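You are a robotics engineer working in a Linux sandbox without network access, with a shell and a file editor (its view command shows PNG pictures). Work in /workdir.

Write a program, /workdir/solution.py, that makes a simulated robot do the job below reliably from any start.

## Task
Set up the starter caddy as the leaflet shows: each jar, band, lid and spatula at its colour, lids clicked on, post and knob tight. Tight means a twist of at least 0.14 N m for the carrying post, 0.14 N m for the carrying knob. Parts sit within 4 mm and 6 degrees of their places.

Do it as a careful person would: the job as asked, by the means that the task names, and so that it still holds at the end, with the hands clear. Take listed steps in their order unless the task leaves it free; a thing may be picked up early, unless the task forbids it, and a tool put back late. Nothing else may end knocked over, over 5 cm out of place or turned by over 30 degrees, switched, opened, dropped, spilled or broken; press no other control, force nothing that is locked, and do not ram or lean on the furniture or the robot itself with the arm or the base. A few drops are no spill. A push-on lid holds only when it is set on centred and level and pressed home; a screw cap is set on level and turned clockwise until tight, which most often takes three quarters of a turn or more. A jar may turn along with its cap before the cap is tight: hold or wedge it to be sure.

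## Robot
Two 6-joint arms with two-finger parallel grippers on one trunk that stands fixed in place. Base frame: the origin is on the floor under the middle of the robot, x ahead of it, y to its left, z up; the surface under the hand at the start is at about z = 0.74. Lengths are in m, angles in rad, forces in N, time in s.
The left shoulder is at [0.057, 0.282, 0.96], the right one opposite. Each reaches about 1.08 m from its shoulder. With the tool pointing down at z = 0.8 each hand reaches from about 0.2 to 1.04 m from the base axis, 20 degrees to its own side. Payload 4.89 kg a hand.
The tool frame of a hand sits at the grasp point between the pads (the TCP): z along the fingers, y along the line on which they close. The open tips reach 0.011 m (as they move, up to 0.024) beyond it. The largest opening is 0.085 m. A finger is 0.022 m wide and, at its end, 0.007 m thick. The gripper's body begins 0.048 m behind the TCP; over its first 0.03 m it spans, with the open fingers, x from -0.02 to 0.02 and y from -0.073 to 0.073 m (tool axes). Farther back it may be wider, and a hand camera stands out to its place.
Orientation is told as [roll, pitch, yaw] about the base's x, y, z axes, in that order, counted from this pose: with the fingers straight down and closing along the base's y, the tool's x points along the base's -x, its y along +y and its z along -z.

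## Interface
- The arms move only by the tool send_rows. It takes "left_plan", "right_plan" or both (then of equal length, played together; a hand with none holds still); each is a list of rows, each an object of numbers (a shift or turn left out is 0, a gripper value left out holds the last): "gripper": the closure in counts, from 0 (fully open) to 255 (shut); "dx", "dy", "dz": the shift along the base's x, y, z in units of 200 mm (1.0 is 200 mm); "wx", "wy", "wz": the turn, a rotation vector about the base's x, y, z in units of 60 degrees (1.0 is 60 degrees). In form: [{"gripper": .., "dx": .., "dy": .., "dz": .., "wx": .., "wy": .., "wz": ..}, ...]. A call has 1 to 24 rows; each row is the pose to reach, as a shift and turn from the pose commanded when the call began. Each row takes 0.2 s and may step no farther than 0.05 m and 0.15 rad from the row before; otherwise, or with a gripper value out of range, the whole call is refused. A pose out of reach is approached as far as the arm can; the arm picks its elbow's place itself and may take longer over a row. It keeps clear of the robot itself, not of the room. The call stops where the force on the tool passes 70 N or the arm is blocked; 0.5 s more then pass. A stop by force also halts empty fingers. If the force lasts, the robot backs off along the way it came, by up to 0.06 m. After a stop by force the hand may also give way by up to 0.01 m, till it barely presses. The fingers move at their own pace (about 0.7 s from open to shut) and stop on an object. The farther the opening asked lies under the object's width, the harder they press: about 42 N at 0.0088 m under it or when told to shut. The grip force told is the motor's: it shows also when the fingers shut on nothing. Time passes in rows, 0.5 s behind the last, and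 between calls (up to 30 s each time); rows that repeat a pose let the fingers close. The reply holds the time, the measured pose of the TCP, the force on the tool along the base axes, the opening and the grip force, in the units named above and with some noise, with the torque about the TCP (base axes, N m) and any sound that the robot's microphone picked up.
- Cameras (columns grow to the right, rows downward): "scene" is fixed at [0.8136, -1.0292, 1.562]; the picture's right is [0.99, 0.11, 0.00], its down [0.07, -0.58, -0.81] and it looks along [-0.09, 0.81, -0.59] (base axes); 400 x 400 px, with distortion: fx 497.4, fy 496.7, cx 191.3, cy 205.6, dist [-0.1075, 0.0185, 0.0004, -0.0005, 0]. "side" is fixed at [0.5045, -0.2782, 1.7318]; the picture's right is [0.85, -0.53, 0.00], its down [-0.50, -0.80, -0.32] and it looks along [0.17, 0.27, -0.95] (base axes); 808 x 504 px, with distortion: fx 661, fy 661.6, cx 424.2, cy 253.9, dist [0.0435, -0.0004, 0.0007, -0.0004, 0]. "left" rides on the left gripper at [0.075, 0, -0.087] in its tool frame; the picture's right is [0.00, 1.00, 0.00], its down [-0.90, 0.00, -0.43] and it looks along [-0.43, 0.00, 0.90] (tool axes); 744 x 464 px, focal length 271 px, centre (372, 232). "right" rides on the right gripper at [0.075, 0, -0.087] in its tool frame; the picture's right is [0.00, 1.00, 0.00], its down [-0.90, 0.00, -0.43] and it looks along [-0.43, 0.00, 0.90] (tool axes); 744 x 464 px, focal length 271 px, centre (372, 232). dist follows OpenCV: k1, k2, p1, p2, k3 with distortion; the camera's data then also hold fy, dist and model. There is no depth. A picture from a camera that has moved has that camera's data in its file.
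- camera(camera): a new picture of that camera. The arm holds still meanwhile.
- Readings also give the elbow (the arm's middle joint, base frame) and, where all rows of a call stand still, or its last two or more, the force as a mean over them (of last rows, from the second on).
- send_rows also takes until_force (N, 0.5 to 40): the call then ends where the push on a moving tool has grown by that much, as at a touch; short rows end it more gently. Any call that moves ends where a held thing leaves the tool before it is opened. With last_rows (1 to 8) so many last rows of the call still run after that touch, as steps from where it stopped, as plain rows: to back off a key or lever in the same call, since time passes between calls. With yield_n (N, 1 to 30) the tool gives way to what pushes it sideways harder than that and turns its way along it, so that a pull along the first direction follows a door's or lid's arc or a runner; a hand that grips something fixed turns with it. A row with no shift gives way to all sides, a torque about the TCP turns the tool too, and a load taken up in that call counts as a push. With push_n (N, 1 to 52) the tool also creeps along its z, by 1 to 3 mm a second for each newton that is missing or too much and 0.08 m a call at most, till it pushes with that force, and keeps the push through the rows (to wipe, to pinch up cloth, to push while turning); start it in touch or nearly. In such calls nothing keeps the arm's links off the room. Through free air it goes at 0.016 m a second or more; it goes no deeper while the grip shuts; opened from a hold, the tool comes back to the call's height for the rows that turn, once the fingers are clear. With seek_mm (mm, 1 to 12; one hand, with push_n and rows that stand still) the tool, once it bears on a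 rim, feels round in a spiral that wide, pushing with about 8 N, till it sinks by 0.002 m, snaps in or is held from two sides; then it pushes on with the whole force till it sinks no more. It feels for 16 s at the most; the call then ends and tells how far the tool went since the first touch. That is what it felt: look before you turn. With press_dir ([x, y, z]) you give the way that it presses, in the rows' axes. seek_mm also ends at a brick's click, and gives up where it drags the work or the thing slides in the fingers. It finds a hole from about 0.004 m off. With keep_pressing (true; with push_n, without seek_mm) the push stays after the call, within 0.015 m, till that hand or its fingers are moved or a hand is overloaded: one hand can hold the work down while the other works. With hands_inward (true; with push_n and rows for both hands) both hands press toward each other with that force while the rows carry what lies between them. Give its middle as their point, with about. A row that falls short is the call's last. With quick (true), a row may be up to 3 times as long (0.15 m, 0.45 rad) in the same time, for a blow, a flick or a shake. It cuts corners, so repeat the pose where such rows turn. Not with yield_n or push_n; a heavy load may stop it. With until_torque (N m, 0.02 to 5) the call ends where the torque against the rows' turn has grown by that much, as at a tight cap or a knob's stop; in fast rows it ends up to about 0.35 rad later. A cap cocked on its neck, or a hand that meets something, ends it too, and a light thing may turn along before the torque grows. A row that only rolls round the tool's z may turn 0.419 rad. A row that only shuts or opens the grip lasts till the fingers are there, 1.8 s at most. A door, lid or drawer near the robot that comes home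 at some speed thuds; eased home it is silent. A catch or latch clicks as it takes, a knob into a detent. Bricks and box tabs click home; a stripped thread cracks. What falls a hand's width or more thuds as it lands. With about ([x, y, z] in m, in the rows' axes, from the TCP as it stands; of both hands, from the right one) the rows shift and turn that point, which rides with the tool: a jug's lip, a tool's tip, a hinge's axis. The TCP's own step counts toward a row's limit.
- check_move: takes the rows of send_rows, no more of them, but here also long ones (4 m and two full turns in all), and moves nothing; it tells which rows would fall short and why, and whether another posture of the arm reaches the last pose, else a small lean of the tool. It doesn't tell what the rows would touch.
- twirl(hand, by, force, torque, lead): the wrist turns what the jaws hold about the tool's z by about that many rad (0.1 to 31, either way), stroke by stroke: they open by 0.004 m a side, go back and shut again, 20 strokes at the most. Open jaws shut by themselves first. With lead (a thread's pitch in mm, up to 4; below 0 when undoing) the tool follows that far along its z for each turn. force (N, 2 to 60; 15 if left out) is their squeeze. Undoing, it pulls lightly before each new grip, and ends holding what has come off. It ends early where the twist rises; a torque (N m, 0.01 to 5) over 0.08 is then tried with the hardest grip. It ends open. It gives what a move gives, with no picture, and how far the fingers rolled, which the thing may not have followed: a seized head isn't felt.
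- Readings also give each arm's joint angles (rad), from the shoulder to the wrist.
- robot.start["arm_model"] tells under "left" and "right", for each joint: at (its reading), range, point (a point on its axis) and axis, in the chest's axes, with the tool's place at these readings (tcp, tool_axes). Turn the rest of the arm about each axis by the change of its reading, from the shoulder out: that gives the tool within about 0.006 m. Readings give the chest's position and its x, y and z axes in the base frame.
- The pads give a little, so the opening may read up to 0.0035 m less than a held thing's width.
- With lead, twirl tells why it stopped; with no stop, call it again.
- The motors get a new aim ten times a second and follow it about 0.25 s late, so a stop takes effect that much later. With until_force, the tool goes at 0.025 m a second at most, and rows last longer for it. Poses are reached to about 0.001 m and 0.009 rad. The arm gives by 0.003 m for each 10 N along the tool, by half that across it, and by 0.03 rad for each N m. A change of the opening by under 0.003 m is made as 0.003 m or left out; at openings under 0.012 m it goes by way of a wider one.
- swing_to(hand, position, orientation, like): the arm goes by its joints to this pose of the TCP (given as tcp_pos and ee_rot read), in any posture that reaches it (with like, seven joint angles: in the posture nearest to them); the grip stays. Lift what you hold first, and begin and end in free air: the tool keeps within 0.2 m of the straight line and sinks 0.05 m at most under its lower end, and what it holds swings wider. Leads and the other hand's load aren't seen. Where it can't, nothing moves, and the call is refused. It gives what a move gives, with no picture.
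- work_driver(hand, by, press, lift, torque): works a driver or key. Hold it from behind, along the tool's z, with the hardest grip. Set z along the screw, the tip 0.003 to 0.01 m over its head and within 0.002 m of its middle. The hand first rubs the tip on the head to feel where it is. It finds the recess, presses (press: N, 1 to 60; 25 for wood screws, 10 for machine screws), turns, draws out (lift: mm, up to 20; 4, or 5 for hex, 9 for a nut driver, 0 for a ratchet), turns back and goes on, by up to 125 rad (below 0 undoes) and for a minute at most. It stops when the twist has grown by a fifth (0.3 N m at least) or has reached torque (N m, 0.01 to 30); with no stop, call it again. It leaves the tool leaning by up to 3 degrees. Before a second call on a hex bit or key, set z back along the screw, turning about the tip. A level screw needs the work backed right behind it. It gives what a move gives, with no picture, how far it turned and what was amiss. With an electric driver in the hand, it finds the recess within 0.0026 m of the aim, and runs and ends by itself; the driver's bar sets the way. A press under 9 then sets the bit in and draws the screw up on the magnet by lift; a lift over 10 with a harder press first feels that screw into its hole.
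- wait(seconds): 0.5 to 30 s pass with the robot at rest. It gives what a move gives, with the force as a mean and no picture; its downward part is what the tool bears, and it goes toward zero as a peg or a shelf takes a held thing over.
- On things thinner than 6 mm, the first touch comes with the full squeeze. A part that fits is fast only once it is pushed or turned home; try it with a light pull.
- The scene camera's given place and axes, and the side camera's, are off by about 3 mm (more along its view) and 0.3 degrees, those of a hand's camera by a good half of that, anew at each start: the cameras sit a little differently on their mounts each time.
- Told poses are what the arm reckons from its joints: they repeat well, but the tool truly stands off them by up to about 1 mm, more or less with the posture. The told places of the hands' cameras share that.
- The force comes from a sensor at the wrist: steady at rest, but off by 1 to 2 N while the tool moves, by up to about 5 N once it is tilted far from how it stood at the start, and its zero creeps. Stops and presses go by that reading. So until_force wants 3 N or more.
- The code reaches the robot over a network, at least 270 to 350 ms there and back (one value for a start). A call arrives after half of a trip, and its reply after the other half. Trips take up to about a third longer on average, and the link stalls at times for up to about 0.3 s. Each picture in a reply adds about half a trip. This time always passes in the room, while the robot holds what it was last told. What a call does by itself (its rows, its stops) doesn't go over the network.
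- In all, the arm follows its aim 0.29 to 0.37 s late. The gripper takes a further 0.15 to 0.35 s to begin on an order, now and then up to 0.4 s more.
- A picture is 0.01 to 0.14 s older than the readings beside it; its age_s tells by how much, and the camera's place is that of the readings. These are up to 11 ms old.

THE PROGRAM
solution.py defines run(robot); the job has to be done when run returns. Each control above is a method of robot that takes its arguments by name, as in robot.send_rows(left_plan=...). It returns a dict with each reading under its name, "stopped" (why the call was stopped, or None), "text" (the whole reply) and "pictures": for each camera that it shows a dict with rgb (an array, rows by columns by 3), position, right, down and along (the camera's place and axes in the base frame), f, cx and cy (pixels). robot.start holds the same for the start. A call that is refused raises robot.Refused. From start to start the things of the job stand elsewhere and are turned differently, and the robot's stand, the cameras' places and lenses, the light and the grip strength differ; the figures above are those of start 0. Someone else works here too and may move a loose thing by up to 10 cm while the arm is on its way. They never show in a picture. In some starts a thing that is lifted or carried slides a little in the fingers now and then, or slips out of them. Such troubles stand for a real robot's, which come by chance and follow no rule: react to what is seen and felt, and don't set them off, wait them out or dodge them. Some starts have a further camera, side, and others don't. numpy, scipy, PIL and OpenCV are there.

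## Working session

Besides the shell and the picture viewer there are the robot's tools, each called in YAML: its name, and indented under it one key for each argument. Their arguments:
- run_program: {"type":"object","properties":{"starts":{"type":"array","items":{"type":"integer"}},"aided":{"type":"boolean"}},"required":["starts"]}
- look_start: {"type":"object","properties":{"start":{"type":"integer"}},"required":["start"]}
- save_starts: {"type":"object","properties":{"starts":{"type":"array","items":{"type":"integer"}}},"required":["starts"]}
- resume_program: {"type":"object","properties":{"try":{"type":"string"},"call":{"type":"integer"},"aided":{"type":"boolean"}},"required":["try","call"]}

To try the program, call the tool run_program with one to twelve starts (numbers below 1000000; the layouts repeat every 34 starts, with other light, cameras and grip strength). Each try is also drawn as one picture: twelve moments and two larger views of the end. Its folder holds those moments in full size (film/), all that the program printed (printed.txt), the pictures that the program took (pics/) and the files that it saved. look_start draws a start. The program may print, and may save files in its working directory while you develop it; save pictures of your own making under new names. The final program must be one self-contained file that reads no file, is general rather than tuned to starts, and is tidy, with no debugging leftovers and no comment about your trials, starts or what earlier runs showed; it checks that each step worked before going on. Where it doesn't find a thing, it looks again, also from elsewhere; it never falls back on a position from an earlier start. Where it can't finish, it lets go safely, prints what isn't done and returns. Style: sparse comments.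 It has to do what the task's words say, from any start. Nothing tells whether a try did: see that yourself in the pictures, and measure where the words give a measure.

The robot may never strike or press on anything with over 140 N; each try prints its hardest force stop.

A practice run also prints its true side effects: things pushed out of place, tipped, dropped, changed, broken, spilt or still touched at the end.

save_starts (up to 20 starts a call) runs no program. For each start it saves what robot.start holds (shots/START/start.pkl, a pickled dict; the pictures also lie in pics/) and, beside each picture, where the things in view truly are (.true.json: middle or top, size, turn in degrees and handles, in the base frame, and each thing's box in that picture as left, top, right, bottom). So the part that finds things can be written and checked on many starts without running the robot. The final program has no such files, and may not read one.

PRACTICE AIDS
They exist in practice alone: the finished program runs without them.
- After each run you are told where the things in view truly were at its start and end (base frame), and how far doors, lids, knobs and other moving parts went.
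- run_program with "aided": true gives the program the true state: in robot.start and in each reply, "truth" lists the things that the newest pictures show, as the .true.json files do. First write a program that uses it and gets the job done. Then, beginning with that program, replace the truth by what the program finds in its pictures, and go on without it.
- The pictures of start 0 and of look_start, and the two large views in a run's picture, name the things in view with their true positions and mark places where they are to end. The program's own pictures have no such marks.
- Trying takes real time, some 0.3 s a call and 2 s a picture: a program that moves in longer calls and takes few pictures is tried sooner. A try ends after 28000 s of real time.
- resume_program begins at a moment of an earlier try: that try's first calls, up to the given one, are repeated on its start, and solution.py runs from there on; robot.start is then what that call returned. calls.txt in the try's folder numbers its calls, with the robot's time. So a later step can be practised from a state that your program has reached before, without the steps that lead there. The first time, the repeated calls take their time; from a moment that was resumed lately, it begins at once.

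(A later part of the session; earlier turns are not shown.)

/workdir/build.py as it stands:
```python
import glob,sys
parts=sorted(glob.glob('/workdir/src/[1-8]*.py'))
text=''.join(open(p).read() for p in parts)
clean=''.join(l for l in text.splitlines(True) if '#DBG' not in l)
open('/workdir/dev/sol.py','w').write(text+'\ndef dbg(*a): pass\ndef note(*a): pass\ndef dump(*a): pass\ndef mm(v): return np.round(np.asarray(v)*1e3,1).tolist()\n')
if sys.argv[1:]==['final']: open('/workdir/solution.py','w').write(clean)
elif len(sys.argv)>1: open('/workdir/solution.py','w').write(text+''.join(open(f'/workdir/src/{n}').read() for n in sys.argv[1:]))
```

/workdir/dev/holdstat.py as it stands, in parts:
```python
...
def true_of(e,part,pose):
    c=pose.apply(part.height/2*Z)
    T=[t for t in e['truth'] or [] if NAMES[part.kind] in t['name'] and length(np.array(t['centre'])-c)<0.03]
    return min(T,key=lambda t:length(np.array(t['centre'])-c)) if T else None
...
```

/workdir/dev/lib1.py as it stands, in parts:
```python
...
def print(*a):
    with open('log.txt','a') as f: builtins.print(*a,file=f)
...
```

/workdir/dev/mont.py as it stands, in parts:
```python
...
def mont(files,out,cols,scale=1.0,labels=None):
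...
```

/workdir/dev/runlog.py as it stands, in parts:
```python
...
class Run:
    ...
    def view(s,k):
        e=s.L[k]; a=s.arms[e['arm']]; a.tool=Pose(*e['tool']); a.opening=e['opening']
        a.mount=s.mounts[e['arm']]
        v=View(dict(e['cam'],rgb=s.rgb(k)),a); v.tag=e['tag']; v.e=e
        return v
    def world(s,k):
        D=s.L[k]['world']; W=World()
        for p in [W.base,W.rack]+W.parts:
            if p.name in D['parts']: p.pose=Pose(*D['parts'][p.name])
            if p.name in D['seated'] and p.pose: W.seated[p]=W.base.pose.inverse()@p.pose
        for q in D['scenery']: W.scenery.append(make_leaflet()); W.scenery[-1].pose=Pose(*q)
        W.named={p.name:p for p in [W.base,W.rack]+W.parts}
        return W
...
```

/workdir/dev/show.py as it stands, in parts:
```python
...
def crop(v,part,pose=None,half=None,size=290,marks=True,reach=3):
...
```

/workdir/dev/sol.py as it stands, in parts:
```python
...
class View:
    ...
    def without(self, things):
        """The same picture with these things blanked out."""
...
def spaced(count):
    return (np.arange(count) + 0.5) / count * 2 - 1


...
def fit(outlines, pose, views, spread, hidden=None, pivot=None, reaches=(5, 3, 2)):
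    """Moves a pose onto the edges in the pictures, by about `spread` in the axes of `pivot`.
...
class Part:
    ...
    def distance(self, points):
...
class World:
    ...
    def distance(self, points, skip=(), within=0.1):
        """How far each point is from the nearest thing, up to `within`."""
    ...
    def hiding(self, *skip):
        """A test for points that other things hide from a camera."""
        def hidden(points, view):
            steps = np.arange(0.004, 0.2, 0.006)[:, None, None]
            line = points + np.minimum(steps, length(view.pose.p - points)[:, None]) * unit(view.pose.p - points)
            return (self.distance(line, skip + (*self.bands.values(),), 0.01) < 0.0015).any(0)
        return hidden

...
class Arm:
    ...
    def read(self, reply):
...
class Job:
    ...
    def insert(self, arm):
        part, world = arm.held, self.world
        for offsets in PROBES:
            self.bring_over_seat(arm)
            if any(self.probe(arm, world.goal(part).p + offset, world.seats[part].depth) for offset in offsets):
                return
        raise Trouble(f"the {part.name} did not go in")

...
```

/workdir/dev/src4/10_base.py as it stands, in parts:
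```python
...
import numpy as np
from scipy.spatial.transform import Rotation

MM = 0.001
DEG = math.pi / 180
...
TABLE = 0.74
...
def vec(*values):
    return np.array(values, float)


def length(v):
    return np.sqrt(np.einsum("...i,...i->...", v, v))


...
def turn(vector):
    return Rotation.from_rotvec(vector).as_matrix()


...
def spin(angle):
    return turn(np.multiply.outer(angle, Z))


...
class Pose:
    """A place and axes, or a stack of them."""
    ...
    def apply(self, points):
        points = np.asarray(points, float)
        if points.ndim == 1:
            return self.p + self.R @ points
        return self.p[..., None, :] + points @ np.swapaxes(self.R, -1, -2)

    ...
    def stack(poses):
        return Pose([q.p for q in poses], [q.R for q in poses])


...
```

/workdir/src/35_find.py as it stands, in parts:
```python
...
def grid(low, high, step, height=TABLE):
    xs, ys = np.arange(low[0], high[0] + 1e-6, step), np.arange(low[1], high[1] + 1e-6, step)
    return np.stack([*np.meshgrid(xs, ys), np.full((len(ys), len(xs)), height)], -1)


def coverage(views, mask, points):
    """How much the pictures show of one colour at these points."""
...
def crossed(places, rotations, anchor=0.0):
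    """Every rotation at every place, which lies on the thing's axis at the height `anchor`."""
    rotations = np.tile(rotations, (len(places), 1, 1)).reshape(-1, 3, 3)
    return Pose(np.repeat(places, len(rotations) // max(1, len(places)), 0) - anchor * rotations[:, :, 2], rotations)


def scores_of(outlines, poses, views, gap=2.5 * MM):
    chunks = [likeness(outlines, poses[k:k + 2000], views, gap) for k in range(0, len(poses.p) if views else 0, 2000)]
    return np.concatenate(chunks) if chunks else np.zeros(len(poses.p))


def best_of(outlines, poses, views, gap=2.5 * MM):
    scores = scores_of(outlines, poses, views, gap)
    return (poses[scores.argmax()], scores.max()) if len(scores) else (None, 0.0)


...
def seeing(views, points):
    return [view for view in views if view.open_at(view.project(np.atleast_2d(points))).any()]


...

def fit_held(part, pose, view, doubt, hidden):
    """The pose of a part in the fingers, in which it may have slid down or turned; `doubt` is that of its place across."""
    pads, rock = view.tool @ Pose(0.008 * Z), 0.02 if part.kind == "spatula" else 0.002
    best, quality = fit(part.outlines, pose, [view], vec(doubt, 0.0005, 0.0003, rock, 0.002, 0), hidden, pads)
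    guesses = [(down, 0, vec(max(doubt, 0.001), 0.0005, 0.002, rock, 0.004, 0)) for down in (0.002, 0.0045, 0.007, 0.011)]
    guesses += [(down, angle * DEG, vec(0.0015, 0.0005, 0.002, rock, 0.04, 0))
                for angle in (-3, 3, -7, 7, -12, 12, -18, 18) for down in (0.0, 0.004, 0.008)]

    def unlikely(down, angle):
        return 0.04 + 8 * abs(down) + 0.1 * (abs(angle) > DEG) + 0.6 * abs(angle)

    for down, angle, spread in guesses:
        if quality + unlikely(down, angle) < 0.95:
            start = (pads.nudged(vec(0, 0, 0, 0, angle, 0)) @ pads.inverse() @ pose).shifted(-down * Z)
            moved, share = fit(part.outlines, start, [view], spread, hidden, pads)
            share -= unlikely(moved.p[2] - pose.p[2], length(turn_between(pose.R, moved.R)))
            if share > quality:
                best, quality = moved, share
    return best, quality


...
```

View /tmp/a.png

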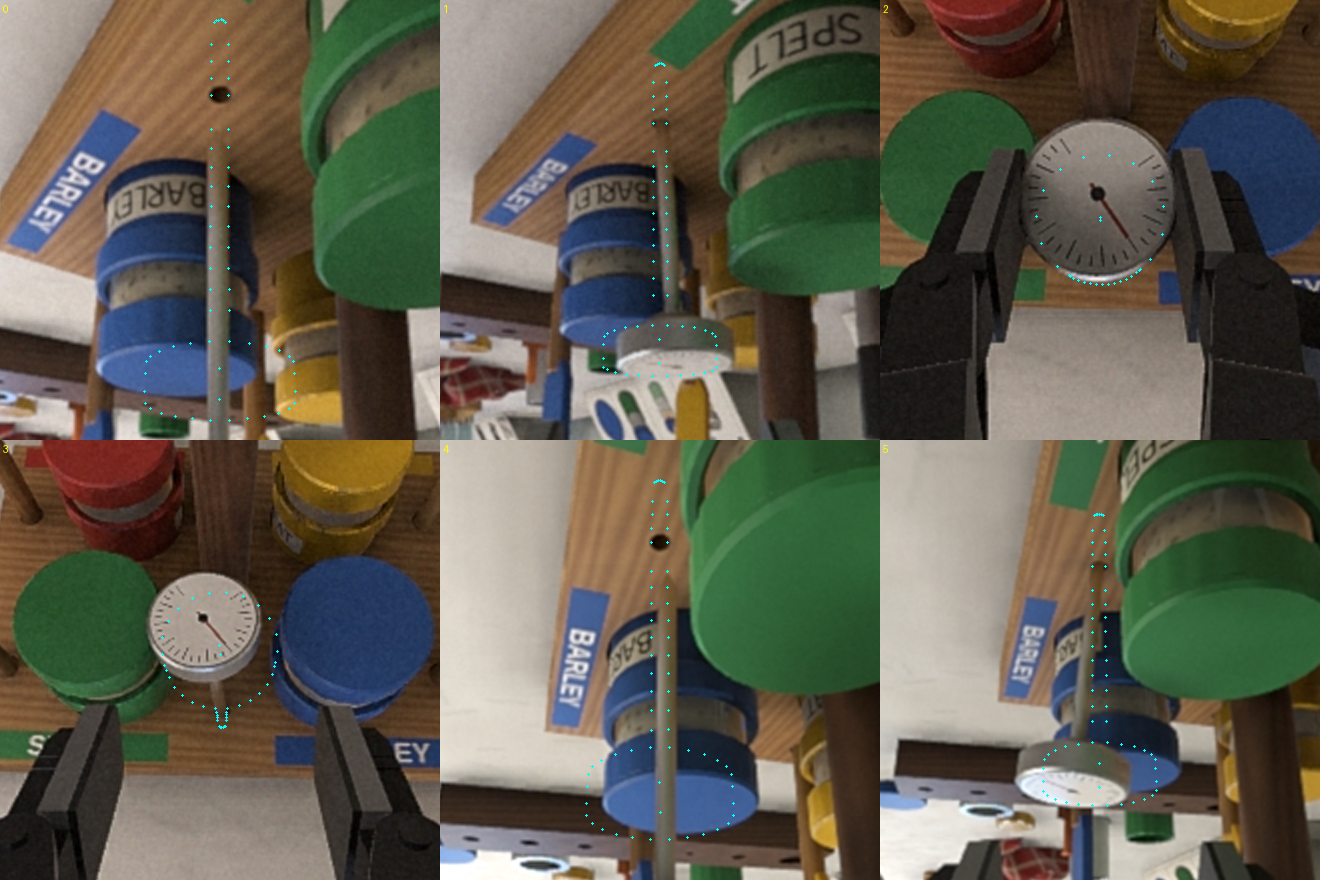

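```bash
cd /workdir
python - <<'E'
p='src/35_find.py'; s=open(p).read()
s=s.replace('''def fit_held(''','''def directions(step):
    """Rotations that point z every way, about `step` apart, with y level."""
    rows = [spin(math.pi * spaced(math.ceil(2 * math.pi * math.sin(tilt) / step))) @ turn(tilt * Y)
            for tilt in np.arange(step / 2, math.pi, step)]
    return np.concatenate(rows)


def find_anyhow(part, views, area, room):
    """The likeliest poses of a part that may lie or lean in any way, best first."""
    mask, anchor, size = part.clue
    step, spheres, random = 4 * MM, part.spheres(), np.random.default_rng(0)
    cells = np.stack([grid(*area, step, height) for height in TABLE + np.arange(0.003, 0.14, step)])
    share, wide = coverage(views, mask, cells), round(size / step) // 2 * 2 + 1
    share = uniform_filter(share, wide, mode="nearest") - 0.7 * uniform_filter(share, 2 * wide + 5, mode="nearest")
    peaks = (share == maximum_filter(share, 7)) & (share > 0.03)
    peaks = cells[peaks][np.argsort(-share[peaks])[:200]]
    rotations = directions(12 * DEG)
    if part.kind == "spatula":
        rotations = np.concatenate([rotations @ spin(roll * DEG) for roll in (30, 90, 150)])

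    def possible(poses):
        centres = poses.apply(spheres[:, :3])
        return poses[(np.minimum(room(centres), centres[..., 2] - TABLE) - spheres[:, 3]).min(1) > -5 * MM]

    starts, cube = [], np.array(list(itertools.product((-1, 0, 1), repeat=3))) * max(3 * MM, size / 7)
    for peak in peaks[room(peaks) > 0][:8]:
        poses = possible(crossed(peak + cube, rotations, anchor))
        scores = scores_of(part.outlines, poses, seeing(views, peak), max(2 * MM, size / 10))
        for _ in range(3 if len(scores) else 0):
            starts.append((scores.max(), poses[scores.argmax()]))
            scores[poses.R[:, :, 2] @ starts[-1][1].R[:, 2] > 0.85] = 0
    found = []
    for _, pose in sorted(starts, key=lambda row: -row[0])[:8]:
        for scale in (1, 1, 0.7, 0.5, 0.35, 0.25, 0.15):
            jitter = random.normal(size=(400, 6)) * scale * random.random((400, 1))
            jitter[0] = 0
            middle = pose @ Pose(anchor * Z) @ Pose(jitter[:, :3] * max(4 * MM, size / 7), turn(jitter[:, 3:] * 12 * DEG))
            poses = middle @ Pose(-anchor * Z)
            pose, score = best_of(part.outlines, poses, views, max(1.5 * MM, scale * size / 12))
        if len(possible(Pose.stack([pose])).p):
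            found.append((pose, score))
    return sorted(found, key=lambda row: -row[1])


def fit_held(''')
open(p,'w').write(s)
p='src/10_base.py'; s=open(p).read()
s=s.replace("from scipy.spatial","from scipy.ndimage import maximum_filter, uniform_filter\nfrom scipy.spatial")
open(p,'w').write(s)
E
python build.py; cat > dev/losttest.py <<'E'
import sys,time;sys.path.insert(0,'/workdir/dev')
from holdstat import *
def groups(pat):
    for d in sorted(glob.glob('/workdir/runs/'+pat)):
        r=Run(d.split('/')[-1]); G={}
        for k,e in enumerate(r.L):
            if e['tag'].startswith('after'): G.setdefault(e['tag'][6:],[]).append(k)
        for n,ks in G.items(): yield r,n,ks
if __name__=='__main__':
  ims=[]
  for r,n,ks in groups(sys.argv[1]):
    W=r.world(ks[0]); part=W.named[n]; part.pose=None; V=[r.view(k).without(W.scenery) for k in ks]; t=time.time()
    c=np.mean([v.tool.p[:2] for v in V],0)
    skip=(part,W.base)+(tuple(W.jars.values()) if part.kind in('band','lid') else ())
    F=find_anyhow(part,V,(c-0.22,c+0.22),lambda p:W.distance(p,skip,0.02)); out=[]
    for p,sc in F[:4]:
        f,q=fit(part.outlines,p,V,vec(.003,.003,.003,.05,.05,.1),W.hiding(part,W.base),p@Pose(part.clue[1]*Z))
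        tr=true_of(V[0].e,part,f) or true_of(V[-1].e,part,f)
        out.append((round(float(sc),2),round(float(q),2),round(math.degrees(math.acos(f.R[2,2]))),tr and (tr['tilt'],round(float(length(f.apply(part.height/2*Z)-tr['centre'])*1e3),1))))
        if len(out)==1: ims+=[crop(v,part,f,size=180) for v in V[:2]]
    print(r.d[-7:],n,len(V),round(time.time()-t,1),out,flush=True)
  mont(ims,sys.argv[2],8)
E
python dev/losttest.py '012_*' /tmp/b.png > /tmp/o1 2>&1 & python dev/losttest.py '013_*' /tmp/a.png > /tmp/o2 2>&1; wait; cat /tmp/o1 /tmp/o2
```

```text
start12 red lid 3 0.8 [(0.78, 0.7, 24, (13, 2.5)), (0.77, 0.56, 150, (13, 2.2)), (0.72, 0.44, 4, (13, 11.1))]
start12 blue spatula 3 7.0 [(0.7, 0.54, 153, None), (0.55, 0.45, 41, None), (0.55, 0.37, 112, None), (0.5, 0.29, 154, None)]
start12 green spatula 3 7.4 [(0.85, 0.73, 17, (21, 4.0)), (0.75, 0.31, 122, None), (0.73, 0.42, 172, None), (0.71, 0.51, 90, None)]
start12 yellow spatula 3 8.0 [(0.72, 0.54, 170, None), (0.7, 0.41, 161, None), (0.65, 0.58, 129, None), (0.61, 0.46, 69, None)]
_start2 red lid 3 0.9 [(0.86, 0.71, 31, (0, 13.4)), (0.83, 0.57, 175, (0, 17.9)), (0.8, 0.66, 142, (0, 14.9)), (0.3, 0.14, 11, None)]
_start2 blue spatula 3 8.9 [(0.75, 0.5, 127, None), (0.74, 0.5, 173, None), (0.71, 0.43, 175, None), (0.7, 0.44, 151, None)]
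_start2 green spatula 3 8.9 [(0.94, 0.86, 1, (1, 2.1)), (0.86, 0.65, 5, (1, 7.1)), (0.84, 0.48, 168, None), (0.82, 0.44, 169, None)]
_start2 yellow spatula 3 7.1 [(0.77, 0.42, 146, None), (0.77, 0.4, 147, None), (0.73, 0.37, 117, None), (0.7, 0.35, 123, None)]
_start2 red spatula 3 8.9 [(0.73, 0.5, 150, None), (0.72, 0.42, 147, None), (0.69, 0.37, 153, None), (0.62, 0.31, 104, None)]
_start2 pen 3 3.2 [(0.73, 0.42, 171, None), (0.72, 0.5, 159, None), (0.69, 0.39, 41, None), (0.67, 0.35, 23, (0, 28.1))]
_start6 yellow lid 3 1.7 [(0.7, 0.49, 172, None), (0.7, 0.51, 5, None), (0.69, 0.45, 23, None), (0.44, 0.31, 102, None)]
_start6 red lid 3 0.5 [(0.83, 0.61, 33, (0, 1.8)), (0.78, 0.51, 137, (0, 12.5)), (0.77, 0.47, 36, (0, 14.2))]
_start6 blue spatula 3 9.4 [(0.87, 0.77, 2, (0, 2.7)), (0.86, 0.47, 178, None), (0.86, 0.49, 176, None), (0.83, 0.58, 37, None)]
_start6 green spatula 3 8.8 [(0.87, 0.61, 113, (102, 16.8)), (0.86, 0.5, 120, None), (0.79, 0.53, 171, None), (0.79, 0.54, 146, None)]
_start6 yellow spatula 3 9.8 [(0.7, 0.42, 147, (1, 26.2)), (0.7, 0.47, 7, (1, 5.9)), (0.69, 0.47, 149, (1, 19.6)), (0.6, 0.38, 7, (1, 18.9))]
_start6 red spatula 3 7.7 [(0.92, 0.73, 105, (90, 23.1)), (0.82, 0.83, 91, (90, 7.9)), (0.75, 0.68, 101, None), (0.65, 0.34, 116, None)]
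_start6 pen 3 3.5 [(0.75, 0.42, 150, None), (0.74, 0.39, 161, None), (0.72, 0.52, 169, None), (0.69, 0.51, 28, (0, 28.9))]
Traceback (most recent call last):
  File "/workdir/dev/losttest.py", line 22, in <module>
    mont(ims,sys.argv[2],8)
    ~~~~^^^^^^^^^^^^^^^^^^^
  File "/workdir/dev/mont.py", line 6, in mont
    w=max(i.width for i in ims);h=max(i.height for i in ims)
ValueError: max() iterable argument is empty
```

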